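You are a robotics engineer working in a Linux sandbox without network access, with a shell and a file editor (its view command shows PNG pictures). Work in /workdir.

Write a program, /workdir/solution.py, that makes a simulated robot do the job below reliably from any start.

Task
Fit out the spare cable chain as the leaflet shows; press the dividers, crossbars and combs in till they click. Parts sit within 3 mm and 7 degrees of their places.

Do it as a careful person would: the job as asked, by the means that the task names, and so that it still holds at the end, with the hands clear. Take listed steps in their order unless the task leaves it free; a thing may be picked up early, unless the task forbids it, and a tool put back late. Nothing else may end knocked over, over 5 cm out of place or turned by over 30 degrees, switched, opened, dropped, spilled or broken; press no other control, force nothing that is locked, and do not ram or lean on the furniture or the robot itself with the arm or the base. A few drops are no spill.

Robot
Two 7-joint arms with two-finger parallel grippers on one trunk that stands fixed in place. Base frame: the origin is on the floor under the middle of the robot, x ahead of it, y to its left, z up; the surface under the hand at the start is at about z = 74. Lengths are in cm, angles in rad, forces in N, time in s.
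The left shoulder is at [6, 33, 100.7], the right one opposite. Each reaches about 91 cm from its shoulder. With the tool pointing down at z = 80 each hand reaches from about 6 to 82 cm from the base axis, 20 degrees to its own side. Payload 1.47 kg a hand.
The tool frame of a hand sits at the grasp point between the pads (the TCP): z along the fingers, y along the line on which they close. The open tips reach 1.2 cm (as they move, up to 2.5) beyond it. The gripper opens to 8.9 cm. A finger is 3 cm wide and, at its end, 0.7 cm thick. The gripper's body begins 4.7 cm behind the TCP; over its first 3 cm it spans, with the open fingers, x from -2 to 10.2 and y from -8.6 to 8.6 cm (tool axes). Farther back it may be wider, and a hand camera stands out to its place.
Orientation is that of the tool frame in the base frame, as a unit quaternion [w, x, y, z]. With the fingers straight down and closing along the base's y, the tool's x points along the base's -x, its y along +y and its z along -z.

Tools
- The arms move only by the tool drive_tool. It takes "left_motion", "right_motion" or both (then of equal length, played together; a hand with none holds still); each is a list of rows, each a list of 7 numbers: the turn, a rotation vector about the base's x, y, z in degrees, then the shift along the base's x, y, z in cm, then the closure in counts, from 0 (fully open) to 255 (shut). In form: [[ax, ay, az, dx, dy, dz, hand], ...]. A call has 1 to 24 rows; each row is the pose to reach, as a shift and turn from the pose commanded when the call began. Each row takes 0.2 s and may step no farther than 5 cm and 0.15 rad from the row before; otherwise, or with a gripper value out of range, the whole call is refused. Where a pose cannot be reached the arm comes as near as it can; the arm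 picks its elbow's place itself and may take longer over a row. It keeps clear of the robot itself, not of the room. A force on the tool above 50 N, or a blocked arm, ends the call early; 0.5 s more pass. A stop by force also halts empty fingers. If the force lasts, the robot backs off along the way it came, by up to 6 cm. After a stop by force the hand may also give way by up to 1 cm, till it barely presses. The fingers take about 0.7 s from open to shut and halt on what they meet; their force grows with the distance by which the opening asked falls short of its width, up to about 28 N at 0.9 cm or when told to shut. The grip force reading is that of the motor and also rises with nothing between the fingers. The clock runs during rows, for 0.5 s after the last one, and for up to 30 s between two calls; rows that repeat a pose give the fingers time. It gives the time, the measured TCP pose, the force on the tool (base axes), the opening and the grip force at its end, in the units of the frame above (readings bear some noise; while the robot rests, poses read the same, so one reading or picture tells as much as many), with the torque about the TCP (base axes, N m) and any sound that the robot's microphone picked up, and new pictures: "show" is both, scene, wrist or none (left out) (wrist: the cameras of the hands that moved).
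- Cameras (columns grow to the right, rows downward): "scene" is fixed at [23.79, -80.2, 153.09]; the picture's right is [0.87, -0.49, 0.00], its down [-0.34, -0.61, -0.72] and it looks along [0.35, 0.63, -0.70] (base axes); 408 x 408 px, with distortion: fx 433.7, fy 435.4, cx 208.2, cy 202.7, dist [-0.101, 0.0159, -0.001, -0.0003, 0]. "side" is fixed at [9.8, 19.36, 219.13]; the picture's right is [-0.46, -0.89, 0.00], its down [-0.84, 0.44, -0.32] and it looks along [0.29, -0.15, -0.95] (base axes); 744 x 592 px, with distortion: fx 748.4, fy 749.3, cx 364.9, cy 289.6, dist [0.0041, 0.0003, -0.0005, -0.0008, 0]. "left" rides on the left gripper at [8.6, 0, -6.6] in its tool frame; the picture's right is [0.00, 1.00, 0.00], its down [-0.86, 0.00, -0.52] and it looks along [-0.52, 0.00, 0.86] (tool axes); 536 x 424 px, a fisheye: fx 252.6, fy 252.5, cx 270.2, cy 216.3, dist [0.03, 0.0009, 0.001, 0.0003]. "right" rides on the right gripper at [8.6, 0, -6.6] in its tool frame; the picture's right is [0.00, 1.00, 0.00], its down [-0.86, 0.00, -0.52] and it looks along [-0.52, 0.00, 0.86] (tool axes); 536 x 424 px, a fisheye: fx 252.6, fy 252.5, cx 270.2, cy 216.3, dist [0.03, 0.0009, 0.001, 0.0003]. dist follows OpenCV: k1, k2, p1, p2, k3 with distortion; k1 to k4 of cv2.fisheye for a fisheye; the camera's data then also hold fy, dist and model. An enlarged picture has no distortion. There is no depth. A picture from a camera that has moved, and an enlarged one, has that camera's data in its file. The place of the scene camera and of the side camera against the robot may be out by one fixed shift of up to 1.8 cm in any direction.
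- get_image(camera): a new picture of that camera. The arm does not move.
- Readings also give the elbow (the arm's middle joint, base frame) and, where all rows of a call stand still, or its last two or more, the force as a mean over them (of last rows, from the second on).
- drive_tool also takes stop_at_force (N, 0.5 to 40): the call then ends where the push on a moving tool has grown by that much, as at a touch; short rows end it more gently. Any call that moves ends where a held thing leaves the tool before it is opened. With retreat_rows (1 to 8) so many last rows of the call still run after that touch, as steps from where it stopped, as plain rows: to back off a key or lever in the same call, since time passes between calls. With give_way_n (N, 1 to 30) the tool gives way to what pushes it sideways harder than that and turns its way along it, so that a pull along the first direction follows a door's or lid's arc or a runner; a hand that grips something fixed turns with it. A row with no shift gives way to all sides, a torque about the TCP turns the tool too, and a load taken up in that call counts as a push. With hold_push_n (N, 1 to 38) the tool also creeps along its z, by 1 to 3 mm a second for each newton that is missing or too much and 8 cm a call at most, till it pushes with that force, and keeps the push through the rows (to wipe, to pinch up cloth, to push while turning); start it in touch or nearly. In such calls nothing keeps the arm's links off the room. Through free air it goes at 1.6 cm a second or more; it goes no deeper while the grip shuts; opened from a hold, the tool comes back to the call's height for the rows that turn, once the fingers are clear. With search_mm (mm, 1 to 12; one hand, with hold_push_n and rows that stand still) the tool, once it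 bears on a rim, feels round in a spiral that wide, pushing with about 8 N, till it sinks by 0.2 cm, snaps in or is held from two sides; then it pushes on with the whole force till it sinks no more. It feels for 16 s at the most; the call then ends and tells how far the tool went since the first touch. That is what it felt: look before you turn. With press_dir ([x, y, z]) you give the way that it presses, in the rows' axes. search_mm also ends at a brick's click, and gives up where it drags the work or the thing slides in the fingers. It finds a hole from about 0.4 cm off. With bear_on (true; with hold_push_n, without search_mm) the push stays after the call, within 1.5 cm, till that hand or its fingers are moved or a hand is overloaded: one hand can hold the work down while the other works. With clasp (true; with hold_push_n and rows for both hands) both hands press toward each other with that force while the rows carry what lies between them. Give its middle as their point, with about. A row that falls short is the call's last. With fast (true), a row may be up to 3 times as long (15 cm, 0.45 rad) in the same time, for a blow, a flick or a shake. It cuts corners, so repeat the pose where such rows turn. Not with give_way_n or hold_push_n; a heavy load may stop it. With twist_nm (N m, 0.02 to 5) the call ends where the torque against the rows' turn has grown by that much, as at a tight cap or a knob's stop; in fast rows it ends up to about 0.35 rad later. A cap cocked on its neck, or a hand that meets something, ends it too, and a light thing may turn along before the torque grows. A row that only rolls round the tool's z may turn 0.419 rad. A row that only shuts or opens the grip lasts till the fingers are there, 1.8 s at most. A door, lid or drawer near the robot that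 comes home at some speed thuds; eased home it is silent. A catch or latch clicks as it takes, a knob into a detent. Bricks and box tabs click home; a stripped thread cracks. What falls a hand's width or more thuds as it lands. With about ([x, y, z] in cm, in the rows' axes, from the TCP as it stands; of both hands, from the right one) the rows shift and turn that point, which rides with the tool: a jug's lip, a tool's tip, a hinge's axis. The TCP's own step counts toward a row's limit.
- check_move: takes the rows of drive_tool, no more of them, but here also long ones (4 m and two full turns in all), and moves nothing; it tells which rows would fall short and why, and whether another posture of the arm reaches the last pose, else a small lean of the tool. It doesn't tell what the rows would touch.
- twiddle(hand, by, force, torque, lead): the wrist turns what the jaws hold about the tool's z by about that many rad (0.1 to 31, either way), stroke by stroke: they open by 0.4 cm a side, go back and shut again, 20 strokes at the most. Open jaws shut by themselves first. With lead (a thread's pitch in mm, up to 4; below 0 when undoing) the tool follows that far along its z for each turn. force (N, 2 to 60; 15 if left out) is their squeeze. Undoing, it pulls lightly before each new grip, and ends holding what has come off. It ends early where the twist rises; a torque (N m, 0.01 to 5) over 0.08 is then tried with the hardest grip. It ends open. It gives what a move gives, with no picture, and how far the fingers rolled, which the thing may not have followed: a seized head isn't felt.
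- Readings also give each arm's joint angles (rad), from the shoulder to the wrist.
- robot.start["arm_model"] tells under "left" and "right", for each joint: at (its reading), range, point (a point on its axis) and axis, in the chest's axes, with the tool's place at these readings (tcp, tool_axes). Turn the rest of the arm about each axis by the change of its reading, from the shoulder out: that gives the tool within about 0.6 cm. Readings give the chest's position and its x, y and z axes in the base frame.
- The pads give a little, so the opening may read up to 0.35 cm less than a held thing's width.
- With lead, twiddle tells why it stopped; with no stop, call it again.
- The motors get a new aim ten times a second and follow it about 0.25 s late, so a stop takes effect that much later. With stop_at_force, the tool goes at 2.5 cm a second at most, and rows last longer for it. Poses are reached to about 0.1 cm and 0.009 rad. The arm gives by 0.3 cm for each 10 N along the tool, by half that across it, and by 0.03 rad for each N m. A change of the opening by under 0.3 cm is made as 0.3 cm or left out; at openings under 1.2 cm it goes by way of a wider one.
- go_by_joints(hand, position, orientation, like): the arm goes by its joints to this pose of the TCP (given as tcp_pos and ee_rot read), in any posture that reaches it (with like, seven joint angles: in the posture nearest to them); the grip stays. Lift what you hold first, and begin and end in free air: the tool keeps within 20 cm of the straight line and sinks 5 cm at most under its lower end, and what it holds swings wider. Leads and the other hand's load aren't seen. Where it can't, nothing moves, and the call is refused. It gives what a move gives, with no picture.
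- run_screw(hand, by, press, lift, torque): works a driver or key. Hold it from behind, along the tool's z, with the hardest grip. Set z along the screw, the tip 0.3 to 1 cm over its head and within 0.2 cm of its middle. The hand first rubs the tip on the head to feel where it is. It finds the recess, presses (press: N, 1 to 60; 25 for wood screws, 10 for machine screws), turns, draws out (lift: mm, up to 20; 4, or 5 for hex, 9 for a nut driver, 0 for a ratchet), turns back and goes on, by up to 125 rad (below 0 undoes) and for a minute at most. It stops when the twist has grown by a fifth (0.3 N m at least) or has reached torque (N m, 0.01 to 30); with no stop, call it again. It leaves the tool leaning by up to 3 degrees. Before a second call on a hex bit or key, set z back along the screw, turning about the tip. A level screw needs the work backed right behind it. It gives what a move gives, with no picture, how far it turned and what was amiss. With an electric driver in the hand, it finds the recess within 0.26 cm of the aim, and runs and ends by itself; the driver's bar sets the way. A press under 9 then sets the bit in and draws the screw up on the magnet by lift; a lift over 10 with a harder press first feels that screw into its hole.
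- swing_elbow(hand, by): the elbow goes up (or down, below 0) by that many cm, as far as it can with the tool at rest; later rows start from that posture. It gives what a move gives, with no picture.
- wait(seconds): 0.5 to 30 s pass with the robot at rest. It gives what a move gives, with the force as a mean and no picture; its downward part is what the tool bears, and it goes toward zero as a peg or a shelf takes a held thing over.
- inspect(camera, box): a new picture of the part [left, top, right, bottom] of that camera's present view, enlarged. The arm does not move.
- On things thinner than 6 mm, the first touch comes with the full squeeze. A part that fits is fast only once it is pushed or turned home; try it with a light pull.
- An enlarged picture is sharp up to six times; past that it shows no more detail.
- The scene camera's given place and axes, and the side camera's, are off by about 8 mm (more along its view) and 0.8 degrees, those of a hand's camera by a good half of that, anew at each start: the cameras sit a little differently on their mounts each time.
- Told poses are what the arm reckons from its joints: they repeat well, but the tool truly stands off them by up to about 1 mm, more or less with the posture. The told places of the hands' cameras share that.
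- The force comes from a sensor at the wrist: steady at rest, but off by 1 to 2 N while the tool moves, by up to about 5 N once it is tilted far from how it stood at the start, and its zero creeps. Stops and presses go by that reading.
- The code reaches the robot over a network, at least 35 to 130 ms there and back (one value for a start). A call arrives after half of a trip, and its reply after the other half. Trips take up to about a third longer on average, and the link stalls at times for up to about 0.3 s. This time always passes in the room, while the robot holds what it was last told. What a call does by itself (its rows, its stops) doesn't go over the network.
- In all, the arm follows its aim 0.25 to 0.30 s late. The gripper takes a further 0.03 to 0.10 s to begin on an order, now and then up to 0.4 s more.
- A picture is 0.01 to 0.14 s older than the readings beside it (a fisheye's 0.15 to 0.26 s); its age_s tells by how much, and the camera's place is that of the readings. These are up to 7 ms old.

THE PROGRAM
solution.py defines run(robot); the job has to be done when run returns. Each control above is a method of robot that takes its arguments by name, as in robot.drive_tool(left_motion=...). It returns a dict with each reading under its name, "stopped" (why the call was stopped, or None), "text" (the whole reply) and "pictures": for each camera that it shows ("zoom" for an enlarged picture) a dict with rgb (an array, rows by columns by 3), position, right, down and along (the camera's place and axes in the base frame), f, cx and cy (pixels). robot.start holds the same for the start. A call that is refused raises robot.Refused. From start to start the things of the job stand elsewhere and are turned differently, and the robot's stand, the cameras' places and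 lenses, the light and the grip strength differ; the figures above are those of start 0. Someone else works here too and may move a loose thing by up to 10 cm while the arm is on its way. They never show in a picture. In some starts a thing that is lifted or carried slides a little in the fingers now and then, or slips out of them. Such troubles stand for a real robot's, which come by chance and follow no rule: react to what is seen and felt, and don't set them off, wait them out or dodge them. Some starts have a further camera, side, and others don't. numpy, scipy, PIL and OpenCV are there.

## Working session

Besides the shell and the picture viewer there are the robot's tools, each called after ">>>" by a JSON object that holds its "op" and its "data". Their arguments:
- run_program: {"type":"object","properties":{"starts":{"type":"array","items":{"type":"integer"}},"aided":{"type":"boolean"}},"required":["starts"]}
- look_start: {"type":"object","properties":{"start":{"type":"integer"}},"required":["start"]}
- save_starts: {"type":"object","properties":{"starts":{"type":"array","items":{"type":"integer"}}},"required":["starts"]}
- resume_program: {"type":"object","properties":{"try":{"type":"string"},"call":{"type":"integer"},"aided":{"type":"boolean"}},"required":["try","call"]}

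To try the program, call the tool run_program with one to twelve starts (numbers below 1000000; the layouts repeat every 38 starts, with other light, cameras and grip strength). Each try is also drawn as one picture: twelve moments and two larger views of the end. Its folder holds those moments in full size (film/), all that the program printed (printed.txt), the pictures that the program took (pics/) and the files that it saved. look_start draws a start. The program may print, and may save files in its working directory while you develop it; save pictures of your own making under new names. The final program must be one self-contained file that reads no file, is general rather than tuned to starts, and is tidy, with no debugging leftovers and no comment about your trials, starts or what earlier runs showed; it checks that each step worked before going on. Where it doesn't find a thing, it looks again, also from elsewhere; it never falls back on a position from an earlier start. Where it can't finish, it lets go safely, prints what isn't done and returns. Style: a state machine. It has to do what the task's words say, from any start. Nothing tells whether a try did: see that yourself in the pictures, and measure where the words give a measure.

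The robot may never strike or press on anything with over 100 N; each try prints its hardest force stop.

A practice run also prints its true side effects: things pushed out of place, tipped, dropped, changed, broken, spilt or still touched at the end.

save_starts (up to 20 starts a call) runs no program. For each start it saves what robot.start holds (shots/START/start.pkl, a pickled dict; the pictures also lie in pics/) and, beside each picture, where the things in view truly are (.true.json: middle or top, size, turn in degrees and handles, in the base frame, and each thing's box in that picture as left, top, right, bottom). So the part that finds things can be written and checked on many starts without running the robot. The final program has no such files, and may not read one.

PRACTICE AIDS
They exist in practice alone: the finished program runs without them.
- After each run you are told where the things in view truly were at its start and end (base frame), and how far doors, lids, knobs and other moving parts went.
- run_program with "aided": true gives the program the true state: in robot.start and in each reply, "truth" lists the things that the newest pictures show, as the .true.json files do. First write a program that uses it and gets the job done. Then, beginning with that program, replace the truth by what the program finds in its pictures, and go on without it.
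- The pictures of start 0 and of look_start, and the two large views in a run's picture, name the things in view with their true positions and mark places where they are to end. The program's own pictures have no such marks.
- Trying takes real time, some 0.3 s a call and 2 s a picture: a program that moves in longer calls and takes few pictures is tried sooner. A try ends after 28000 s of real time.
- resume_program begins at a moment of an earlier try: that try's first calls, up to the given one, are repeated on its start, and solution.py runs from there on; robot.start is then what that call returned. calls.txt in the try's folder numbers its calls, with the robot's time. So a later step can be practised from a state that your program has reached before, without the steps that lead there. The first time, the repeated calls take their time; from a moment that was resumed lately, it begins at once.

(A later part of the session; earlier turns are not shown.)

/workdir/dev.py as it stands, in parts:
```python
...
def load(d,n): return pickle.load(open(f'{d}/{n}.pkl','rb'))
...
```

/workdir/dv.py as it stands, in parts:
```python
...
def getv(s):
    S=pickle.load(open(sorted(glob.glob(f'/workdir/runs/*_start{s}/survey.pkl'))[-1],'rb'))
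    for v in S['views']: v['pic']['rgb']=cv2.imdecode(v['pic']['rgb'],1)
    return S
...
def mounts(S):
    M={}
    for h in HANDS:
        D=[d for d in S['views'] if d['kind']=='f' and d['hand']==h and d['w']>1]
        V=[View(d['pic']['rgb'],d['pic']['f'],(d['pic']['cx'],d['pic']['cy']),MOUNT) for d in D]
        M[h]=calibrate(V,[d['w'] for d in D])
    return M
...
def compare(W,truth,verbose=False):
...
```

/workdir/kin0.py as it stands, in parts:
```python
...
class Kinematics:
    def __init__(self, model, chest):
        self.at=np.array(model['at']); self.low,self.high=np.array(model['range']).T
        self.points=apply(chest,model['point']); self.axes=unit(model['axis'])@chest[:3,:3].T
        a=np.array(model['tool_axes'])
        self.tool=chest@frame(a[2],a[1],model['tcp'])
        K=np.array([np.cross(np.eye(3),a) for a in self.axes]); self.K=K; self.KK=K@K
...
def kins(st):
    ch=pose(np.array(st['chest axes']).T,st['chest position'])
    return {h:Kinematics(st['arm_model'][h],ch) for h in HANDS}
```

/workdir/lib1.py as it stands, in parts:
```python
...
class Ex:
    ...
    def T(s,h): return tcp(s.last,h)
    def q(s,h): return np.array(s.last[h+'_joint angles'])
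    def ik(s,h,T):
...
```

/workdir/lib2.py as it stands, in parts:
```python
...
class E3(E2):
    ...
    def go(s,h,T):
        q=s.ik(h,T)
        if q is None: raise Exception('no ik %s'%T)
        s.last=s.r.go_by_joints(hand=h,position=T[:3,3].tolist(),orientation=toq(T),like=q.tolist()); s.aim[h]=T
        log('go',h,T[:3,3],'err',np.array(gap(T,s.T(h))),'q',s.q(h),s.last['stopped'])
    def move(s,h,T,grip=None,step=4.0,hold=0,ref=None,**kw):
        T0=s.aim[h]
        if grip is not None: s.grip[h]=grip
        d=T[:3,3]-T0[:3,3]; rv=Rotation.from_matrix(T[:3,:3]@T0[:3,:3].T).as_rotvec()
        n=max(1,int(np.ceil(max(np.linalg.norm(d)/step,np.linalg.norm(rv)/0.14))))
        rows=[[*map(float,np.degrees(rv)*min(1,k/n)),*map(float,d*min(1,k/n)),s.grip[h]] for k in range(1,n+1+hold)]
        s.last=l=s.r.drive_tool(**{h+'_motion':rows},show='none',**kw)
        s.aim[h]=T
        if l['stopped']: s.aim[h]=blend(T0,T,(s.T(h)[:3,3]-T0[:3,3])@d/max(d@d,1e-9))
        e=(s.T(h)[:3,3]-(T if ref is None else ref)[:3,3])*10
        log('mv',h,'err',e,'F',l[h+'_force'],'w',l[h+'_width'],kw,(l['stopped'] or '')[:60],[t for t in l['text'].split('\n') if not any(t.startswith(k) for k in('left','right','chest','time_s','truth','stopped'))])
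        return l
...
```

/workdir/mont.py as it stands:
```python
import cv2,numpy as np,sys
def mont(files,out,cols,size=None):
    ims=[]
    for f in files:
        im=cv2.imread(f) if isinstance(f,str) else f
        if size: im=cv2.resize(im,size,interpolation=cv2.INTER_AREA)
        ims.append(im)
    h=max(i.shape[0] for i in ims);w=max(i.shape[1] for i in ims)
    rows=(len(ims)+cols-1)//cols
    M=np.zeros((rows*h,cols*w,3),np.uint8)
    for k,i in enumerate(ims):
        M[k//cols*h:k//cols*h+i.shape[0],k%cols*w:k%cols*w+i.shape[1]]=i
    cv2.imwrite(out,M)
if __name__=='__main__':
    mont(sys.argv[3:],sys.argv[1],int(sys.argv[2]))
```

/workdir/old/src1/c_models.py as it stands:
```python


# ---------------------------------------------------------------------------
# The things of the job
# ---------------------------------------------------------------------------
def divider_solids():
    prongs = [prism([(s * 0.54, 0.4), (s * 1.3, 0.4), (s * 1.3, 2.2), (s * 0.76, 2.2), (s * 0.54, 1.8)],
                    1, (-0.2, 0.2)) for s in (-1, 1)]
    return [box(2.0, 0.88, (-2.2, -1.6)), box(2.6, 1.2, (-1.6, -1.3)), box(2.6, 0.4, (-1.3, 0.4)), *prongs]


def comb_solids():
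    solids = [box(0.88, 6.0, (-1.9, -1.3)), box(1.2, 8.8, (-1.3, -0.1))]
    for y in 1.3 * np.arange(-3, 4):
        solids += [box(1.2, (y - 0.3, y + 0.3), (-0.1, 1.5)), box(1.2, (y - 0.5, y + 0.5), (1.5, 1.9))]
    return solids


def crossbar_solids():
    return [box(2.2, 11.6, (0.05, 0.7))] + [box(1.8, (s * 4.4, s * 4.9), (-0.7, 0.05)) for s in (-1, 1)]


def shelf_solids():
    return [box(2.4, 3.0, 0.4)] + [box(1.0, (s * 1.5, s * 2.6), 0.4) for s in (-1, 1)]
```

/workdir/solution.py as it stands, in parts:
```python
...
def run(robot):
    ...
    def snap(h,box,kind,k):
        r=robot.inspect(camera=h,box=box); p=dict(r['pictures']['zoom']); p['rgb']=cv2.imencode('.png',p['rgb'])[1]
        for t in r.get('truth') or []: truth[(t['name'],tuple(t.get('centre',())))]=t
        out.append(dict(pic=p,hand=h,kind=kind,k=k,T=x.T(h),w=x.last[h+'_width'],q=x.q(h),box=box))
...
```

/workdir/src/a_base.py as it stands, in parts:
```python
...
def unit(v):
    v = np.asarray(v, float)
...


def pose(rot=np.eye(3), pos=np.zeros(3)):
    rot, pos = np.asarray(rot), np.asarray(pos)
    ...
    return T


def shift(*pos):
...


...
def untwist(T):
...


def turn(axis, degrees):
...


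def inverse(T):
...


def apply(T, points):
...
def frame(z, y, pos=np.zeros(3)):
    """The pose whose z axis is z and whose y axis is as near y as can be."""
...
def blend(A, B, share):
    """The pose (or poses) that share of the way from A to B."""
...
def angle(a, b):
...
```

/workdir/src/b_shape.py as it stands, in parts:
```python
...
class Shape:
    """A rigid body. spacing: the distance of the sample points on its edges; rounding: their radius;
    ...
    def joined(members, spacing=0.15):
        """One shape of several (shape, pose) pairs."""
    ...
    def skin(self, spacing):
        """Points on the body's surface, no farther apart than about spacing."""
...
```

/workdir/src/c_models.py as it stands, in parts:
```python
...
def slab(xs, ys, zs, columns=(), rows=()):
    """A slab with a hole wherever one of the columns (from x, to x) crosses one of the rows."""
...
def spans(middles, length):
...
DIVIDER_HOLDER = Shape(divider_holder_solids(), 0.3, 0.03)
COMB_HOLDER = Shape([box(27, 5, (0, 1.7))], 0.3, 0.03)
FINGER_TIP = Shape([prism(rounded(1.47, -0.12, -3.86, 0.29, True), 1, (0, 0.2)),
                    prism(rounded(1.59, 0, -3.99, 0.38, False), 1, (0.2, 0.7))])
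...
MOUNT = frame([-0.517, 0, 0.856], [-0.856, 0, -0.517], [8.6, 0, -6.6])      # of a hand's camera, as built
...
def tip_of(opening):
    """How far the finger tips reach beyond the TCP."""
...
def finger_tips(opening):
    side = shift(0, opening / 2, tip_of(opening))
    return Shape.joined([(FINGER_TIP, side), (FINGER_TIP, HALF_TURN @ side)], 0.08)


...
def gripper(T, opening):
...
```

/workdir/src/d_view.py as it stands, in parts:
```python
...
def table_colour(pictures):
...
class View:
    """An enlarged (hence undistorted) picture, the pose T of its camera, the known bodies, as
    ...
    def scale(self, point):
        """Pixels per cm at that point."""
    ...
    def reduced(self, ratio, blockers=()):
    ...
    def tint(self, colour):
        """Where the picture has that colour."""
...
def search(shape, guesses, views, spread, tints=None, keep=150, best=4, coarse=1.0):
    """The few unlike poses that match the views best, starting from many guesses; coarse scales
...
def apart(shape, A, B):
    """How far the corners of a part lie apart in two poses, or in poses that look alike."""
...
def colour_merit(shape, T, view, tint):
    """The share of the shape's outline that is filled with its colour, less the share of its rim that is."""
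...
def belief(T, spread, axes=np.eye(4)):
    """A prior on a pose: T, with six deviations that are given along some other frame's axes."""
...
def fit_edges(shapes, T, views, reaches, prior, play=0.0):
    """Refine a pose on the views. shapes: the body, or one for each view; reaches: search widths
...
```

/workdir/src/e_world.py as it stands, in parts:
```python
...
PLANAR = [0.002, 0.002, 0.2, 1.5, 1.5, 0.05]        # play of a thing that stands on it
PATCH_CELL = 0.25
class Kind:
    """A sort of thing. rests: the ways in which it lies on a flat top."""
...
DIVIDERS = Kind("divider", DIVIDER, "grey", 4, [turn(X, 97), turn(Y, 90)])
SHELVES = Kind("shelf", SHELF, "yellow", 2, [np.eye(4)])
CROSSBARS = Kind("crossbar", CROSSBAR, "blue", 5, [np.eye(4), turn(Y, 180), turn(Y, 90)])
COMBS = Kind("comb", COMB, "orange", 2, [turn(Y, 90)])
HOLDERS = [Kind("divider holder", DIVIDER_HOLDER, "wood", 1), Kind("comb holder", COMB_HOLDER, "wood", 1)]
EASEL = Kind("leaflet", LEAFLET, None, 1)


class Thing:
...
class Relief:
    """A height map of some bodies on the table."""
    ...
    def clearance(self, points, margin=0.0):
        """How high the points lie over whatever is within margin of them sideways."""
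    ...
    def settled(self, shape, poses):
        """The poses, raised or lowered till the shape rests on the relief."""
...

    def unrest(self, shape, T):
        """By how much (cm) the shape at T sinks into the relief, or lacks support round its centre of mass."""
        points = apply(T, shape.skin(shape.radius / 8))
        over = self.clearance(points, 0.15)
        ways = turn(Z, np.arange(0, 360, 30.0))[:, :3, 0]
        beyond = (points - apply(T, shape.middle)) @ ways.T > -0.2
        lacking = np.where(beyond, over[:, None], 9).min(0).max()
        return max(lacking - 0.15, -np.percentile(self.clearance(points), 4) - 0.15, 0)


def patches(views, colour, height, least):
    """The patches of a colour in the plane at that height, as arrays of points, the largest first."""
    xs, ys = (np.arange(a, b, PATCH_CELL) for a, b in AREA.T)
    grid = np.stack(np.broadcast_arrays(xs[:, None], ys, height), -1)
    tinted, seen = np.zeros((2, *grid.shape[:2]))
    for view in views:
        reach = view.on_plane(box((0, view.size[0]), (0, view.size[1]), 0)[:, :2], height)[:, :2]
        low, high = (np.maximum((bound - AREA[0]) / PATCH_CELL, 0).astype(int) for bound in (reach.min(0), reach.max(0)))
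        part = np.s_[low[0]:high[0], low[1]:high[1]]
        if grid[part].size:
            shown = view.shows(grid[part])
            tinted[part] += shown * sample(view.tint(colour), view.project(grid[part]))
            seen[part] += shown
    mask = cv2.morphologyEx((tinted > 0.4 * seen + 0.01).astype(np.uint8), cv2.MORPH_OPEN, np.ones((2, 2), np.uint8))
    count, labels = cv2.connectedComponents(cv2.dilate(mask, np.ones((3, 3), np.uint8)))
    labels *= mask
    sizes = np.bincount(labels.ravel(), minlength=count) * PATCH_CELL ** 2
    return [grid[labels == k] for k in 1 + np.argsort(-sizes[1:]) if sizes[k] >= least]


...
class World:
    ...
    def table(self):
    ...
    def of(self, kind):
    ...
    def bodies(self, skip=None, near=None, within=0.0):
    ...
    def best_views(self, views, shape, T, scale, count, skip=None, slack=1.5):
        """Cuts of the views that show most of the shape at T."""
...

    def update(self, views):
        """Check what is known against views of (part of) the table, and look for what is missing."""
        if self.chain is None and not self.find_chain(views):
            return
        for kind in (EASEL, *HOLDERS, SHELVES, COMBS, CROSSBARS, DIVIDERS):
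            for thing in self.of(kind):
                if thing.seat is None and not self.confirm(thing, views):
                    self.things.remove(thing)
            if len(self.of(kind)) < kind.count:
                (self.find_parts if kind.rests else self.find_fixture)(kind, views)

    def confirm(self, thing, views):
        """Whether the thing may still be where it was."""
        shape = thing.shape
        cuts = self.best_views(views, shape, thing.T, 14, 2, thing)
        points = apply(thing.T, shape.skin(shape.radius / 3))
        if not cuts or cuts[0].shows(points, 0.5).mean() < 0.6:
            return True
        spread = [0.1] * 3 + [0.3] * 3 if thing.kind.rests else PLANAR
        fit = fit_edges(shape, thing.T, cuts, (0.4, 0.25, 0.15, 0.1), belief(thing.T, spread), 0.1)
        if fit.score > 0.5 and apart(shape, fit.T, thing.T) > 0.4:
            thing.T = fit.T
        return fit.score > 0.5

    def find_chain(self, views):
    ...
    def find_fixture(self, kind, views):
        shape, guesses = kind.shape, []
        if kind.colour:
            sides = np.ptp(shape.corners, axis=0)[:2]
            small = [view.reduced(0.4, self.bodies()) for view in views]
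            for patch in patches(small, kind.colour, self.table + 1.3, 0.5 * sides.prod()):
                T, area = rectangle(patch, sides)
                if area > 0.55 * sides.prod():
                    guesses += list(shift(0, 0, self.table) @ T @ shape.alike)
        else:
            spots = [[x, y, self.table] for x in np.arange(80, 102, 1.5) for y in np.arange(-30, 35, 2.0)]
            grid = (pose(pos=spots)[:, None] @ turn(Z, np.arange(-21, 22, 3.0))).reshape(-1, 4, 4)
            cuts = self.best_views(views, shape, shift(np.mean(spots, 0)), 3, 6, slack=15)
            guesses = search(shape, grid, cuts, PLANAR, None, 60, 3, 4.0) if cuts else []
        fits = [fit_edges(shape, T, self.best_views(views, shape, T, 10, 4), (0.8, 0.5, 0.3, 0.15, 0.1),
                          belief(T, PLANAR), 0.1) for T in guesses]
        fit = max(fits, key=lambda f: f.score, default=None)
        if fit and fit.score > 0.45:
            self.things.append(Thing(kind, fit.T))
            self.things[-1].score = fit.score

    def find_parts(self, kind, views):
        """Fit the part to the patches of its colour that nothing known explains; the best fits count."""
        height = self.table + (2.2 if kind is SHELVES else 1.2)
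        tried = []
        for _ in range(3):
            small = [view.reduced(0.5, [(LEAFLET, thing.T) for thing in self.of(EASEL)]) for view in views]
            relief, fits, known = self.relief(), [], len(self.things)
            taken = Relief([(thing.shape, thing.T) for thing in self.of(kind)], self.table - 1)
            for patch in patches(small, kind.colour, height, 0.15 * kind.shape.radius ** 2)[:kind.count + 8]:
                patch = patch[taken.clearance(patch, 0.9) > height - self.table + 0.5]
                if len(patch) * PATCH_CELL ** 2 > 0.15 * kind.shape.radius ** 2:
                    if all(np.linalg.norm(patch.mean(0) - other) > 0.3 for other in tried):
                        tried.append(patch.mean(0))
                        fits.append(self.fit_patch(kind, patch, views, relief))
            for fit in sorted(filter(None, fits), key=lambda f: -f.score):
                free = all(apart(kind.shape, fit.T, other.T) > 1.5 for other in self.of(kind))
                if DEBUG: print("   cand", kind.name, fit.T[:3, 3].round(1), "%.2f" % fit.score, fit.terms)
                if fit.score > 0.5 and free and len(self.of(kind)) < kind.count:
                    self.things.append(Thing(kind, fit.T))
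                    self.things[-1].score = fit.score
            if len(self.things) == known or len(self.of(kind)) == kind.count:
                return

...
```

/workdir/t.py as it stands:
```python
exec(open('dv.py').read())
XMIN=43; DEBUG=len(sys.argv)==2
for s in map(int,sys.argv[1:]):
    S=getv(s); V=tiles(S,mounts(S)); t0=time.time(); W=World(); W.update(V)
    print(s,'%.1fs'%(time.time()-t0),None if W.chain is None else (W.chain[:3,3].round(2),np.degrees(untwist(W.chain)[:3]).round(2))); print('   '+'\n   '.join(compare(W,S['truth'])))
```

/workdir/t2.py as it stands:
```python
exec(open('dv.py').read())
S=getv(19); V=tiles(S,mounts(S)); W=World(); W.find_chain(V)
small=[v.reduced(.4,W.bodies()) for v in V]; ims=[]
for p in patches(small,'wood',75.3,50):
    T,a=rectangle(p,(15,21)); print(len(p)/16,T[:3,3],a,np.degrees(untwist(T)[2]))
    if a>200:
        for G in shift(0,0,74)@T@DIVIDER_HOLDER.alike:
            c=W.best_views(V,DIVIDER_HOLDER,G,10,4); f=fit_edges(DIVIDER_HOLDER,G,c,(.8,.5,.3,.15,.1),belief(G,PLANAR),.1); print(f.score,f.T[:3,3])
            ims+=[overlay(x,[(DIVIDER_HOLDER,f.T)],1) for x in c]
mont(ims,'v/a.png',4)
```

View /workdir/v/a.png

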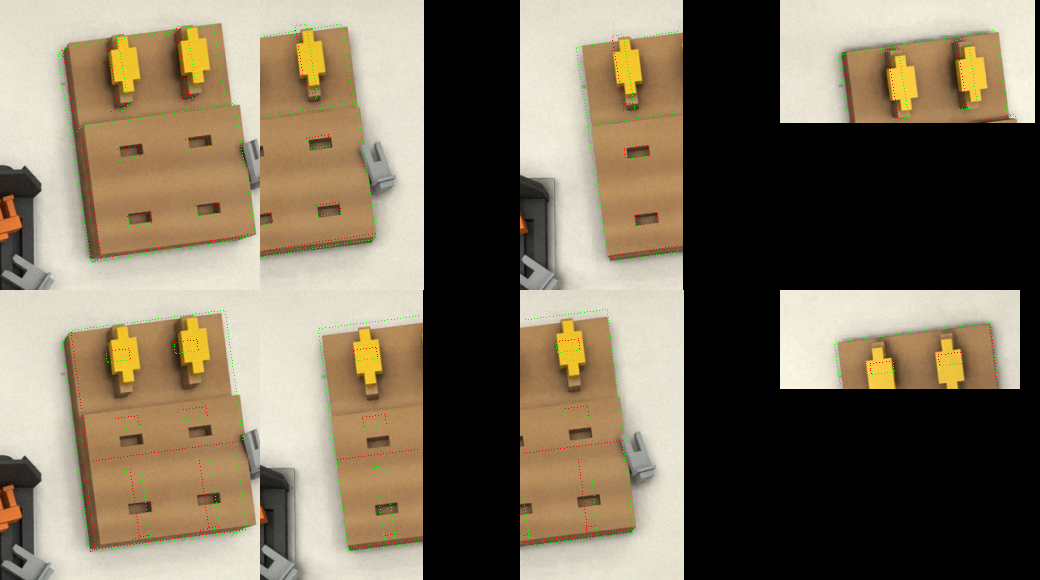

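```bash
cd /workdir && python - <<'E'
s=open('src/e_world.py').read()
s=s.replace("belief(T, PLANAR), 0.1) for T in guesses]","belief(T, PLANAR), 0.3) for T in guesses]").replace("if fit and fit.score > 0.45:","if fit and fit.score > (0.3 if kind.colour else 0.45):")
a=s.index("    def unrest("); b=s.index("def patches(")
s=s[:a].rstrip()+"\n\n\n"+s[b:]
a=s.index("    def update("); b=s.index("    def confirm(")
s=s[:a]+'''    def update(self, views):
        """Check what is known against views of (part of) the table, and look for what is missing."""
        if self.chain is None and not self.find_chain(views):
            return
        self.things = [thing for thing in self.things if thing.seat is not None or self.confirm(thing, views)]
        for kind in FIXTURES:
            if not self.of(kind):
                self.find_fixture(kind, views)
        for least in (0.7, 0.5):
            for kind in PARTS:
                while len(self.of(kind)) < kind.count and self.find_parts(kind, views, least):
                    pass

'''+s[b:]
s=s.replace('''HOLDERS = [Kind("divider holder", DIVIDER_HOLDER, "wood", 1), Kind("comb holder", COMB_HOLDER, "wood", 1)]
EASEL = Kind("leaflet", LEAFLET, None, 1)
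''','''PARTS = (SHELVES, COMBS, CROSSBARS, DIVIDERS)
FIXTURES = (Kind("leaflet", LEAFLET, None, 1), Kind("divider holder", DIVIDER_HOLDER, "wood", 1),
            Kind("comb holder", COMB_HOLDER, "wood", 1))
''')
a=s.index("    def find_parts(")
s=s[:a]+'''    def find_parts(self, kind, views, least):
        """Fit the part to the patches of its colour that nothing known explains, and keep the fits
        that score at least that much. Tells whether there were any."""
        height = self.table + (2.2 if kind is SHELVES else 1.2)
        small = [view.reduced(0.5, [body for body in self.bodies() if body[0] is LEAFLET]) for view in views]
        taken = Relief([(thing.shape, thing.T) for thing in self.of(kind)], self.table - 1)
        smallest = 0.1 * kind.shape.radius ** 2
        rest = [patch[taken.clearance(patch, 0.9) > height - self.table + 0.5]
                for patch in patches(small, kind.colour, height, smallest)[:kind.count + 8]]
        ground, known = Ground(self), len(self.things)
        fits = [self.fit_patch(kind, patch, views, ground) for patch in rest if len(patch) * PATCH_CELL ** 2 > smallest]
        for fit in sorted(filter(None, fits), key=lambda f: -f.score):
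            free = all(apart(kind.shape, fit.T, other.T) > 1.5 for other in self.of(kind))
            if DEBUG: print("   cand", kind.name, fit.T[:3, 3].round(1), "%.2f" % fit.score, fit.terms)
            if fit.score > least and free and len(self.of(kind)) < kind.count:
                self.things.append(Thing(kind, fit.T))
                self.things[-1].score = fit.score
        return len(self.things) > known

    def fit_patch(self, kind, patch, views, ground):
        """The likeliest pose of a part on a patch: lying flat if that fits well, else leaning."""
        shape, middle = kind.shape, patch.mean(0)
        doubt = 0.15 + 0.5 * max(0.0, shape.radius - np.linalg.norm(patch - middle, axis=1).max())
        cuts = self.best_views(views, shape, shift(middle), 14, 3, slack=np.ptp(patch, axis=0).max() / 4 + doubt)
        if not cuts:
            return None
        tints = [cut.tint(kind.colour) for cut in cuts]
        rounds = [(np.repeat(turn(Z, np.arange(0, 360, 6.0)) @ rest, 30, 0), ground.fixed, 60) for rest in kind.rests]
        rounds.append((pose(Rotation.random(8000, RANDOM).as_matrix()), ground.whole, 200))
        best = None
        for turns, relief, keep in rounds:
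            spots = middle + (patch[RANDOM.choice(len(patch), len(turns))] - middle) * RANDOM.random((len(turns), 1))
            guesses = relief.settled(shape, pose(pos=RANDOM.normal(spots, doubt)) @ turns)
            for guess in search(shape, guesses, cuts[:2], [0.3] * 3 + [0.5] * 3, tints[:2], keep, 3, 1.5):
                fit = ground.fit(kind, guess, cuts, tints)
                best = fit if best is None or fit.score > best.score else best
            if best.score > 0.8:
                break
        return best


class Ground:
    """What a loose part may rest on: the fixtures, or these and the other parts."""

    def __init__(self, world, skip=None):
        loose = [thing.shape for thing in world.things if thing.kind in PARTS]
        self.fixed = Relief([body for body in world.bodies() if body[0] not in loose], world.table)
        self.whole = world.relief(skip)

    def unrest(self, shape, T):
        """By how much (cm) the shape at T sinks into the fixtures, or lacks support round its centre of mass."""
        points = apply(T, shape.skin(shape.radius / 8))
        ways = turn(Z, np.arange(0, 360, 30.0))[:, :3, 0]
        beyond = (points - apply(T, shape.middle)) @ ways.T > -0.1
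        lacking = np.where(beyond, self.whole.clearance(points, 0.15)[:, None], 9).min(0).max()
        return max(lacking - 0.15, -np.percentile(self.fixed.clearance(points), 4) - 0.15, 0)

    def fit(self, kind, guess, cuts, tints):
        """Refine a loose part's pose, both free and laid flat, and rate how well it fits and rests."""
        shape = kind.shape
        reaches = np.geomspace(0.35, 1.8 / max(cut.scale(guess[:3, 3]) for cut in cuts), 5)
        points = apply(guess, shape.skin(shape.radius / 3))
        level_ground = np.ptp(points[:, 2] - self.whole.clearance(points, 0.3)) < 0.1
        priors = [(belief(guess, [0.15] * 3 + [0.3] * 3), 0.15 if level_ground else 0.03)]
        for rank, rest in enumerate(kind.rests):
            ups = (rest @ shape.alike)[:, 2, :3] @ guess[:3, :3].T
            up = ups[ups[:, 2].argmax()]
            if angle(up, Z) < 35:
                level = turn(np.cross(up, Z), angle(up, Z))[:3, :3]
                flat = self.fixed.settled(shape, pose(level @ guess[:3, :3], guess[:3, 3])[None])[0]
                priors.append((belief(flat, [0.005, 0.005, 0.2, 0.5, 0.5, 0.05]), 0.05 * (rank > 0)))
        fits = []
        for prior, odds in priors:
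            fit = fit_edges(shape, prior[0], cuts, reaches, prior, 0.05)
            colour = np.mean([colour_merit(shape, fit.T, cut, tint) for cut, tint in zip(cuts, tints)])
            fit.terms = np.round([fit.score, colour, self.unrest(shape, fit.T), odds], 2)
            fit.score = 0.7 * fit.score + 0.3 * colour - 0.25 * min(self.unrest(shape, fit.T), 1) - odds
            fits.append(fit)
        return max(fits, key=lambda f: f.score)


DEBUG = False
'''
open('src/e_world.py','w').write(s)
E
(python t.py 2 4 7 10 12 19 > o1.txt & python t.py 20 23 24 25 29 33 > o2.txt; wait; cat o1.txt o2.txt | grep -v '^ *$')
```

```text
2 5.7s (array([61.69, 15.06, 73.99]), array([ 0.  , -0.  ,  0.04]))
   divider [ 70.3 -26.4  74.9] d0.26 tilt 108/112 sc0.59
4 6.4s (array([56.49,  5.04, 73.98]), array([-0.01, -0.  , -0.03]))
7 5.4s (array([56.56, 14.98, 73.99]), array([-0.02, -0.01, -0.02]))
10 6.5s (array([56.52,  0.01, 74.03]), array([-0.03, -0.  ,  0.  ]))
   MISS chain divider [64.6, -9.0, 74.6] 90
12 9.5s (array([61.49,  5.14, 73.93]), array([-0.01,  0.  ,  0.19]))
19 7.2s (array([ 56.56, -10.1 ,  73.99]), array([-0.02, -0.01,  0.16]))
   divider holder [ 67.1 -42.6  74. ] d0.08 tilt 0/0 sc0.57
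   divider [ 64.5 -51.7  75. ] d0.42 tilt 81/82 sc0.83
20 7.4s (array([61.58, -5.01, 74.01]), array([-0.02, -0.  , -0.27]))
   divider [ 64.1 -31.1  75.6] d0.12 tilt 72/64 sc0.62
23 8.4s (array([56.52,  5.03, 74.  ]), array([ 0.  , -0.01, -0.08]))
   comb [67.6 20.7 75.7] d0.11 tilt 73/74 sc0.60
   divider [ 71.6 -41.6  74.5] d0.20 tilt 96/97 sc0.52
24 7.8s (array([61.58,  9.97, 74.08]), array([-0.01, -0.01, -0.03]))
25 5.4s (array([61.58, -5.03, 73.98]), array([ 0.01, -0.01,  0.11]))
   divider holder [ 67.2 -39.8  74. ] d0.31 tilt 0/0 sc0.57
29 5.8s (array([56.51, 10.09, 74.02]), array([-0.03, -0.  ,  0.04]))
33 4.5s (array([61.54,  5.04, 74.03]), array([-0.05, -0.01, -0.01]))
   leaflet [93.6  3.7 74. ] d0.81 tilt 0/0 sc0.70
```

```bash
cd /workdir && cat > src/f_arm.py <<'E'


# ---------------------------------------------------------------------------
# The arms
# ---------------------------------------------------------------------------
class Setback(Exception):
    """A step did not work out; the job has to take stock."""


class Kinematics:
    REST = np.array([0, 0, 0, 1.8, 0, 1.2, 0.0])
    EASE = np.array([0.3, 0.3, 1.0, 0.3, 0.6, 0.3, 0.2])      # how much each joint should stay near its rest
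    YIELD = 2 / np.array([1500, 1500, 1000, 1000, 1000, 800, 800])  # rad for each N m

    def __init__(self, model, chest):
        self.at = np.array(model["at"])
        self.low, self.high = np.array(model["range"]).T
        self.points = apply(chest, model["point"])
        self.axes = unit(model["axis"]) @ chest[:3, :3].T
        axes = np.array(model["tool_axes"])
        self.tool = chest @ frame(axes[2], axes[1], model["tcp"])
        self.skew = np.array([np.cross(np.eye(3), axis) for axis in self.axes])
        self.shoulder = self.points[1]

    def forward(self, q):
        """Tool poses, and points on the joints' axes and these axes, for rows of joint angles."""
        q = (np.atleast_2d(q) - self.at)[..., None, None]
        steps = np.eye(3) + np.sin(q) * self.skew + (1 - np.cos(q)) * (self.skew @ self.skew)
        R, t = np.tile(np.eye(3), (len(q), 1, 1)), np.zeros((len(q), 3))
        points, axes = np.empty((2, len(q), 7, 3))
        for j in range(7):
            points[:, j], axes[:, j] = R @ self.points[j] + t, R @ self.axes[j]
            R = R @ steps[:, j]
            t = points[:, j] - R @ self.points[j]
        return pose(R, t) @ self.tool, points, axes

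    def solve(self, goals, q, steps, relax=0.0):
        """Joint angles for the goals, starting from q, and which of them get there."""
        for k in range(steps):
            T, points, axes = self.forward(q)
            turned = Rotation.from_matrix(goals[:, :3, :3] @ T[:, :3, :3].transpose(0, 2, 1)).as_rotvec()
            error = np.c_[(goals - T)[:, :3, 3] / 30, turned]
            Jt = np.concatenate([np.cross(axes, T[:, None, :3, 3] - points) / 30, axes], 2)
            J = Jt.transpose(0, 2, 1)
            drift = (relax * (k < steps - 8) * self.EASE * (self.REST - q))[..., None]
            step = (drift + Jt @ np.linalg.solve(J @ Jt + 1e-3 * np.eye(6), error[..., None] - J @ drift))[..., 0]
            step /= np.maximum(1, np.abs(step).max(1, keepdims=True) / 0.6)
            q = np.clip(q + step, self.low + 0.08, self.high - 0.08)
        return q, np.linalg.norm(error, axis=1) < 0.003

    def stretch(self, T):
        """How far from the shoulder the wrist is, with the tool at T."""
        return np.linalg.norm(T[..., :3, 3] - 24.7 * T[..., :3, 2] - self.shoulder, axis=-1)

    def postures(self, paths):
        """For each path of tool poses the easiest joint angles to begin it with, and their strain
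        (infinite where the path cannot be followed)."""
        seeds = np.array([self.REST + [a, 0.3, 0, 0, 0, 0, b] for a in (-0.5, 0.5) for b in (-2.2, 0, 2.2)])
        paths = np.repeat(paths, len(seeds), 0)
        first, good = self.solve(paths[:, 0], np.tile(seeds, (len(paths) // len(seeds), 1)), 32, 0.3)
        q, strain = first, 0
        for k in range(paths.shape[1]):
            if k:
                before, (q, there) = q, self.solve(paths[:, k], q, 10)
                good &= there & (np.abs(q - before).max(1) < 1.2)
            cramped = np.maximum(0.35 - np.minimum(q - self.low, self.high - q), 0).sum(1)
            strain = np.maximum(strain, 0.3 * (((q - self.REST) * self.EASE) ** 2).sum(1) + 3 * cramped
                                + 0.15 * np.maximum(self.stretch(paths[:, k]) - 66, 0))
        strain = np.where(good, strain, np.inf).reshape(-1, len(seeds))
        return first.reshape(-1, len(seeds), 7)[np.arange(len(strain)), strain.argmin(1)], strain.min(1)

    def give(self, q, force):
        """The turn (rad) and shift (cm) by which the arm gives under a force (N) on the tool."""
        T, points, axes = (value[0] for value in self.forward(q))
        lever = np.cross(axes, T[:3, 3] - points)
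        bend = self.YIELD * (lever @ force) / 100
        return np.r_[bend @ axes, bend @ lever]


class Link:
    """The line to the robot, with its latest readings and the clicks heard so far."""

    def __init__(self, robot):
        self.robot, self.readings = robot, dict(robot.start)
        self.clicks, self.settled = 0, True

    def call(self, tool, **arguments):
        try:
            reply = getattr(self.robot, tool)(**arguments)
        except self.robot.Refused as refusal:
            raise Setback(f"{tool} was refused: {refusal}") from None
        self.readings.update(reply)
        self.settled = tool in ("wait", "inspect")
        self.clicks += sum(line.count("snap") + line.count("click") for line in reply["text"].splitlines()
                           if line.startswith("heard"))
        return reply

    def settle(self):
        if not self.settled:
            self.call("wait", seconds=0.5)


class Arm:
    def __init__(self, link, hand):
        self.link, self.hand = link, hand
        self.side = 1 if hand == "left" else -1
        start = link.readings
        self.joints = Kinematics(start["arm_model"][hand],
                                 pose(np.transpose(start["chest axes"]), start["chest position"]))
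        self.lens = {key: start["pictures"][hand][key] for key in ("f", "cx", "cy")}
        self.frame_size = np.array(start["pictures"][hand]["rgb"].shape[1::-1])
        self.home = shift(36, 40 * self.side, 100) @ HALF_TURN @ DOWN
        self.aim, self.closure = self.T, 0
        self.mount, self.white = MOUNT, None
        self.load = self.hold = None        # the part in the hand, and its pose in the tool frame

    def reading(self, name):
        return np.array(self.link.readings[f"{self.hand}_{name}"], float)

    @property
    def T(self):
        return pose(Rotation.from_quat(np.roll(self.reading("ee_rot"), -1)).as_matrix(), self.reading("tcp_pos"))

    @property
    def q(self):
        return self.reading("joint angles")

    @property
    def opening(self):
        return float(self.reading("width"))

    def rows(self, poses):
        turns = Rotation.from_matrix(poses[:, :3, :3] @ self.aim[:3, :3].T).as_rotvec(degrees=True)
        return np.c_[turns, poses[:, :3, 3] - self.aim[:3, 3], [self.closure] * len(poses)].tolist()

    def move(self, goal, step=3.5, **options):
        """Go straight to the goal, at step cm a row. Tells why the move was stopped, if it was."""
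        start = self.aim
        length, degrees = gap(start, goal)
        count = int(max(length / step, degrees / 7.5)) + 1
        poses = blend(start, goal, np.arange(1, count + 1) / count)
        for k in range(0, count, 24):
            reply = self.link.call("drive_tool", **{f"{self.hand}_motion": self.rows(poses[k:k + 24])}, **options)
            self.aim = poses[k:k + 24][-1]
            if reply["stopped"]:
                line = (goal - start)[:3, 3]
                self.aim = blend(start, goal, (self.T - start)[:3, 3] @ line / (line @ line)) if length > 0.1 else self.T
                return reply["stopped"]
        return None

    def glide(self, goal, step=3.5):
        """Go straight to the goal through free air."""
        for _ in range(2):
            length, degrees = gap(self.aim, self.T)
            if length > 0.09 or degrees > 0.7:
                self.aim = self.T
            stopped = self.move(goal, step)
            length, degrees = gap(goal, self.T)
            if stopped:
                raise Setback(f"the {self.hand} arm was stopped: {stopped}")
            if length < 0.12 and degrees < 1:
                return
        if length > 0.4 or degrees > 2.5:
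            raise Setback(f"the {self.hand} arm fell {length:.1f} cm and {degrees:.0f} degrees short")

    def swing(self, goal, q):
        """Go to the goal by the joints."""
        turned = Rotation.from_matrix(goal[:3, :3]).as_quat()
        reply = self.link.call("go_by_joints", hand=self.hand, position=goal[:3, 3].tolist(),
                               orientation=np.roll(turned, 1).tolist(), like=q.tolist())
        self.aim = goal if gap(goal, self.T)[0] < 0.15 else self.T
        if reply["stopped"]:
            raise Setback(f"the {self.hand} arm was stopped: {reply['stopped']}")

    def jaws(self, opening):
        self.closure = int(np.clip(round((OPEN - opening) / PER_COUNT), 0, 255)) if opening > 0 else 255
        self.link.call("drive_tool", **{f"{self.hand}_motion": self.rows(np.array([self.aim] * 2))})

    def picture(self, box_):
        self.link.settle()
        picture = self.link.call("inspect", camera=self.hand, box=[int(edge) for edge in box_])["pictures"]["zoom"]
        blockers = gripper(self.T, self.opening) + ([(self.load.shape, self.T @ self.hold)] if self.load else [])
        return View(picture["rgb"], picture["f"], (picture["cx"], picture["cy"]), self.T @ self.mount, blockers,
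                    self.white)

    def zoom(self, point, radius):
        """An enlarged picture of what lies within radius of the point."""
        local = apply(inverse(self.T @ self.mount), point)
        off_axis = np.radians(angle(local, Z))
        middle = [self.lens["cx"], self.lens["cy"]] + unit(local[:2]) * self.lens["f"] * off_axis * (1 + 0.03 * off_axis ** 2)
        half = np.clip(self.lens["f"] * np.arctan(radius / np.linalg.norm(local)), 40, 190)
        middle = np.clip(middle, half + 1, self.frame_size - half - 1)
        return self.picture([*(middle - half), *(middle + half)])

    def calibrate(self):
        """Find the camera's mount from how the fingers look to it, against the bare table."""
        views, openings = [], []
        for opening, boxes in ((2.6, [(200, 240, 340, 380)]), (5.7, [(180, 215, 360, 395)]),
                               (OPEN, [(120, 250, 250, 380), (290, 250, 420, 380)])):
            self.jaws(opening)
            for box_ in boxes:
                view = self.picture(box_)
                views.append(View(view.rgb, view.f, view.centre, MOUNT))
                openings.append(self.opening)
        mount = calibrate(views, openings)
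        if mount is not None:
            self.mount = mount
        return mount is not None
E
cat > build.py <<'E'
import glob,sys
src=''.join(open(f).read() for f in sorted(glob.glob('/workdir/src/*.py')))
if len(sys.argv)>1:
    src="import os\nos.environ['OMP_NUM_THREADS']=os.environ['OPENBLAS_NUM_THREADS']='1'\n"+src+''.join('\n\n'+open(f).read() for f in ['/workdir/hooks.py']+[a for a in sys.argv[1:] if a.endswith('.py')])
open('/workdir/solution.py','w').write(src)
compile(src,'solution.py','exec'); print(len(src.split('\n')),'lines')
E
cat > hooks.py <<'E'
import pickle,time,sys,traceback
np.set_printoptions(precision=2,suppress=True,linewidth=220)
cv2.setNumThreads(1)
LOG=open('log.txt','w')
def log(*a): print(*a,file=LOG,flush=True)
_call=Link.call; NCALL=[0]; NPIC=[0]
def call(self,tool,**a):
    NCALL[0]+=1
    try: r=_call(self,tool,**a)
    except Setback as e: log('#%d'%NCALL[0],tool,'REFUSED',e); raise
    h=a.get('hand') or a.get('camera') or ('left' if 'left_motion' in a else 'right' if 'right_motion' in a else None)
    extra=[t for t in r['text'].split('\n') if t and not t.startswith(('left','right','chest','time_s','truth','stopped'))]
    R=self.readings
    if tool=='inspect': NPIC[0]+=1; log('#%d'%NCALL[0],'pic',h,a['box'])
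    elif h: log('#%d'%NCALL[0],'%.0f'%R['time_s'],tool[:5],h[0],len(a.get(h+'_motion',[])),{k:v for k,v in a.items() if k not in('hand','position','orientation','like','left_motion','right_motion')} or '',R[h+'_tcp_pos'],'F',R[h+'_force'],'w',R[h+'_width'],R[h+'_grip_force'],(r['stopped'] or '')[:110],*extra)
    elif extra: log('#%d'%NCALL[0],tool,*extra)
    return r
Link.call=call
def packv(v): return dict(rgb=cv2.imencode('.png',v.rgb)[1],f=v.f,centre=v.centre,T=v.T,white=v.white,tool=getattr(v,'tool',None))
_picture=Arm.picture
def picture(self,b):
    v=_picture(self,b); v.tool=(self.T,self.opening,self.hand,NCALL[0],self.load and self.load.kind.name,self.hold); return v
Arm.picture=picture
E
cat > x_survey.py <<'E'
def run(robot):
    L=Link(robot); arms=[Arm(L,h) for h in HANDS]; V=[]; truth={}
    def spot(a,x,y):
        T=HALF_TURN@turn(Y,9)@DOWN; T[:3,3]=np.array([x,y*a.side,113])-T[:3,:3]@MOUNT[:3,3]; return T
    def go(a,T):
        q,s=a.joints.postures(np.array([[T]])); log('strain',s,q); a.swing(T,q[0])
    go(arms[1],arms[1].home)
    for a in arms:
        vs=[]
        for k,(x,y) in enumerate(((74,44),(73,14),(45,14),(45,44))):
            go(a,spot(a,x,y))
            if k==0: log('cal',a.calibrate(),untwist(inverse(MOUNT)@a.mount))
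            for b in ((75,20,295,240),(245,20,465,240)):
                vs.append(a.picture(b))
                for t in L.readings.get('truth') or []: truth[(t['name'],tuple(t.get('centre',())))]=t
        go(a,a.home)
        a.white=table_colour([v.rgb for v in vs])
        for v in vs: v.white=a.white
        V+=vs
    st={k:v for k,v in robot.start.items() if k!='pictures'}
    pickle.dump(dict(views=[packv(v) for v in V],truth=list(truth.values()),start=st),open('survey2.pkl','wb'))
E
python build.py x_survey.py
```

```text
1265 lines
```

>>> {"op": "run_program", "data": {"starts": [0], "aided": true}}

```text
start 0: the program ran to its end; ended at 51 s after 53 calls; force stops 0; side effects: none; picture: runs/013_start0/film.png
truly, at the start (base frame, cm): chain shelf middle [73.6, -27.3, 76.1], turned -90.0 degrees; chain shelf middle [73.7, -33.9, 76.1], turned -90.0 degrees; chain divider middle [61.2, -19.3, 75.6], turned 101.0 degrees; chain divider middle [71.5, -49.0, 74.4], turned 37.0 degrees; chain divider middle [43.2, -42.5, 74.4], turned -123.0 degrees; chain divider middle [63.6, -3.2, 75.7], turned -112.0 degrees; chain crossbar middle [62.2, 34.1, 74.7], turned -1.0 degrees; chain crossbar middle [48.9, -1.3, 74.7], turned -27.0 degrees; chain crossbar middle [88.8, 26.5, 74.7], turned -128.0 degrees; chain crossbar middle [35.4, 15.5, 74.7], turned -162.0 degrees; chain crossbar middle [44.0, 35.5, 74.7], turned -7.0 degrees; tie comb middle [71.2, 34.7, 74.6], turned 68.0 degrees; tie comb middle [78.6, 21.8, 74.6], turned 139.0 degrees; divider holder middle [66.9, -30.6, 74.9], turned -90.0 degrees
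truly, at the end (base frame, cm): chain shelf middle [73.6, -27.3, 76.1], turned -90.0 degrees; chain shelf middle [73.7, -33.9, 76.1], turned -90.0 degrees; chain divider middle [61.2, -19.3, 75.6], turned 101.0 degrees; chain divider middle [71.5, -49.0, 74.4], turned 37.0 degrees; chain divider middle [43.2, -42.5, 74.4], turned -123.0 degrees; chain divider middle [63.6, -3.2, 75.7], turned -112.0 degrees; chain crossbar middle [62.2, 34.1, 74.7], turned -1.0 degrees; chain crossbar middle [48.9, -1.3, 74.7], turned -27.0 degrees; chain crossbar middle [88.8, 26.5, 74.7], turned -128.0 degrees; chain crossbar middle [35.4, 15.5, 74.7], turned -162.0 degrees; chain crossbar middle [44.0, 35.5, 74.7], turned -7.0 degrees; tie comb middle [71.2, 34.7, 74.6], turned 68.0 degrees; tie comb middle [78.6, 21.8, 74.6], turned 139.0 degrees; divider holder middle [66.9, -30.6, 74.9], turned -90.0 degrees
```

```bash
cd /workdir && head -30 runs/013_start0/log.txt | cut -c1-220; cat >> dv.py <<'E'
def unpack(d):
    T,w=d['tool'][:2]; v=View(cv2.imdecode(d['rgb'],1),d['f'],d['centre'],d['T'],gripper(T,w),d['white']); v.tool=d['tool']; return v
def get2(s):
    S=pickle.load(open(sorted(glob.glob(f'/workdir/runs/*_start{s}/survey2.pkl'))[-1],'rb')); return [unpack(d) for d in S['views']],S['truth'],S['start']
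E
cat > t.py <<'E'
exec(open('dv.py').read())
DEBUG=len(sys.argv)==2
for s in map(int,sys.argv[1:]):
    V,truth,st=get2(s); t0=time.time(); W=World(); W.update(V)
    print(s,'%.1fs'%(time.time()-t0),None if W.chain is None else (*W.chain[:3,3].round(2).tolist(),np.degrees(untwist(W.chain)[2]).round(2).item()),len(W.things),'|',' | '.join(compare(W,truth)))
    pickle.dump((W.chain,[(t.kind.name,t.T) for t in W.things]),open(f'worlds/{s}.pkl','wb'))
    if DEBUG: mont([cv2.resize(v.rgb[...,::-1],None,fx=.42,fy=.42,interpolation=cv2.INTER_AREA) for v in V],'v/a.png',8)
E
mkdir -p worlds; python t.py 0 | tail -1
```

```text
strain [0.02] [[-0.16 -0.58 -0.06  2.47 -0.03  1.25 -0.2 ]]
#1 3 go_by r 0  [35.98, -40.04, 99.98] F [0.0, 0.1, 0.3] w 8.88 0.1 
strain [0.01] [[-0.18  0.36 -0.02  1.38  0.04  1.25 -0.2 ]]
#2 7 go_by l 0  [66.59, 44.06, 105.15] F [-0.1, -0.1, -0.5] w 8.88 0.0 
#3 8 drive l 2  [66.54, 43.97, 105.13] F [0.0, -0.1, -0.6] w 2.57 0.0 
#5 pic left [200, 240, 340, 380]
#6 11 drive l 2  [66.54, 43.97, 105.12] F [-0.1, 0.2, -0.5] w 5.68 0.0 
#8 pic left [180, 215, 360, 395]
#9 14 drive l 2  [66.54, 43.97, 105.12] F [0.1, -0.2, -0.6] w 8.88 0.1 
#11 pic left [120, 250, 250, 380]
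#12 pic left [290, 250, 420, 380]
cal True [ 0.01 -0.   -0.    0.33 -0.22  0.29]
#13 pic left [75, 20, 295, 240]
#14 pic left [245, 20, 465, 240]
strain [0.02] [[ 0.31  0.4   0.03  1.31 -0.07  1.28  0.35]]
#15 18 go_by l 0  [65.51, 14.12, 105.15] F [-0.1, 0.0, -0.5] w 8.88 0.0 
#17 pic left [75, 20, 295, 240]
#18 pic left [245, 20, 465, 240]
strain [0.03] [[ 0.38 -0.5   0.17  2.3   0.    1.2   0.54]]
#19 22 go_by l 0  [37.6, 13.96, 105.13] F [0.2, -0.2, -0.6] w 8.88 0.0 
#21 pic left [75, 20, 295, 240]
#22 pic left [245, 20, 465, 240]
strain [0.03] [[-0.23 -0.63 -0.11  2.39 -0.01  1.23 -0.32]]
#23 25 go_by l 0  [37.59, 44.03, 105.16] F [0.5, -0.5, -0.3] w 8.88 0.1 
#25 pic left [75, 20, 295, 240]
#26 pic left [245, 20, 465, 240]
strain [0.02] [[-0.16 -0.58 -0.06  2.47 -0.03  1.25 -0.2 ]]
#27 28 go_by l 0  [35.97, 40.0, 100.01] F [0.2, 0.0, -0.7] w 8.88 0.1 
strain [0.01] [[-0.18  0.36 -0.02  1.38  0.04  1.25 -0.2 ]]
#28 30 go_by r 0  [66.55, -44.02, 105.2] F [-0.9, 0.0, 0.5] w 8.88 0.1 
0 5.7s (61.73, -0.01, 74.0, -0.12) 15 | comb holder [76.4 -0.  74. ] d0.41 tilt 0/0 sc0.44 | MISS cable chain leaflet [95.2, -2.3, 87.3] 0
```

View /workdir/v/a.png

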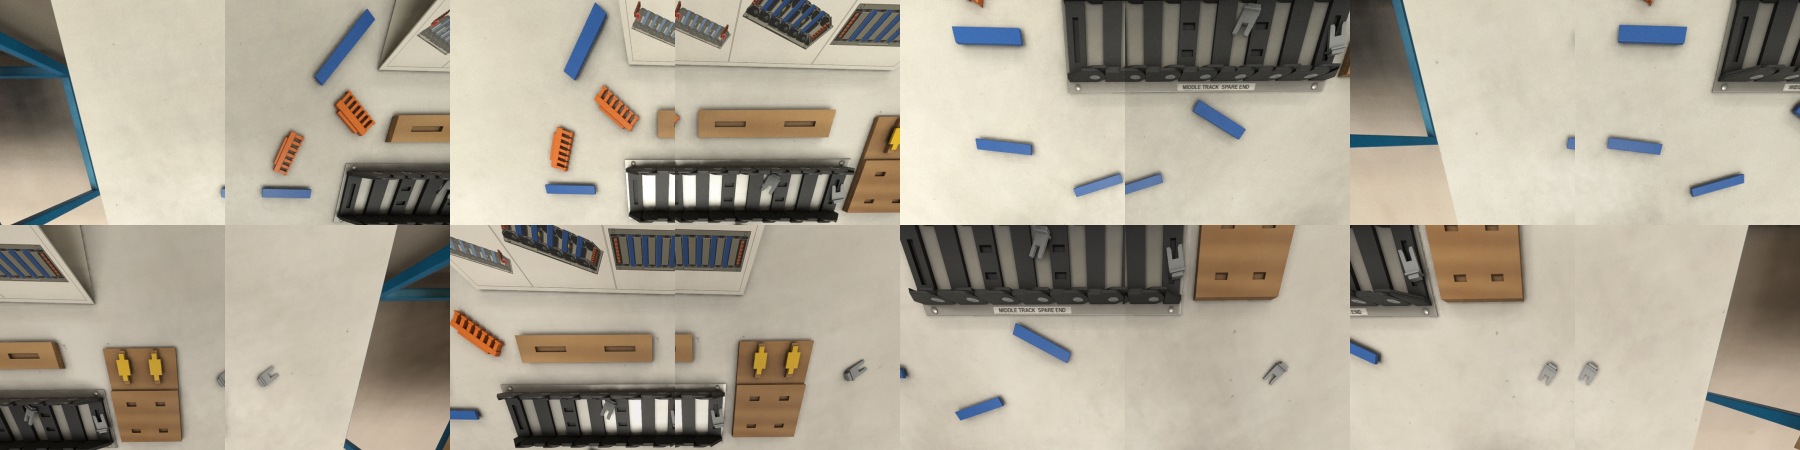

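```bash
cd /workdir && python - <<'E'
s=open('src/c_models.py').read()
s=s.replace("COMB_HOLDER = Shape([box(27, 5, (0, 1.7))], 0.3, 0.03)","COMB_HOLDER = Shape([box(27, 5, (0, 1.0)),\n                     *slab((-13.5, 13.5), (-2.5, 2.5), (1.0, 1.7), spans((-7, 7), 6.2), spans([0], 1.05))], 0.3, 0.03)")
s=s.replace("""    side = shift(0, opening / 2, tip_of(opening))
    return Shape.joined([(FINGER_TIP, side), (FINGER_TIP, HALF_TURN @ side)], 0.08)""","""    side = shift(0, opening / 2, tip_of(opening))
    lean = turn(Y, -0.14)
    return Shape.joined([(FINGER_TIP, lean @ side), (FINGER_TIP, lean @ HALF_TURN @ side)], 0.08)""")
open('src/c_models.py','w').write(s)
s=open('x_survey.py').read()
s=s.replace("def spot(a,x,y):\n        T=HALF_TURN@turn(Y,9)@DOWN","def spot(a,x,y,t):\n        T=HALF_TURN@turn(Y,t)@DOWN").replace("for k,(x,y) in enumerate(((74,44),(73,14),(45,14),(45,44))):\n            go(a,spot(a,x,y))","for k,(x,y,t) in enumerate(((60,42,12),(76,42,22),(76,14,22),(60,14,12),(43,14,9),(43,42,9))):\n            go(a,spot(a,x,y,t))").replace("((75,20,295,240),(245,20,465,240))","((85,15,315,245),(225,15,455,245))")
open('x_survey.py','w').write(s)
E
python t2.py >/dev/null 2>&1; cat > t3.py <<'E'
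exec(open('dv.py').read())
S=getv(20); M=mounts(S); print([np.degrees(untwist(inverse(MOUNT)@M[h])[:3]) for h in HANDS])
E
python t3.py; python build.py x_survey.py
```

```text
[array([0.13 , 0.345, 0.169]), array([-0.496, -0.172,  0.135])]
1267 lines
```

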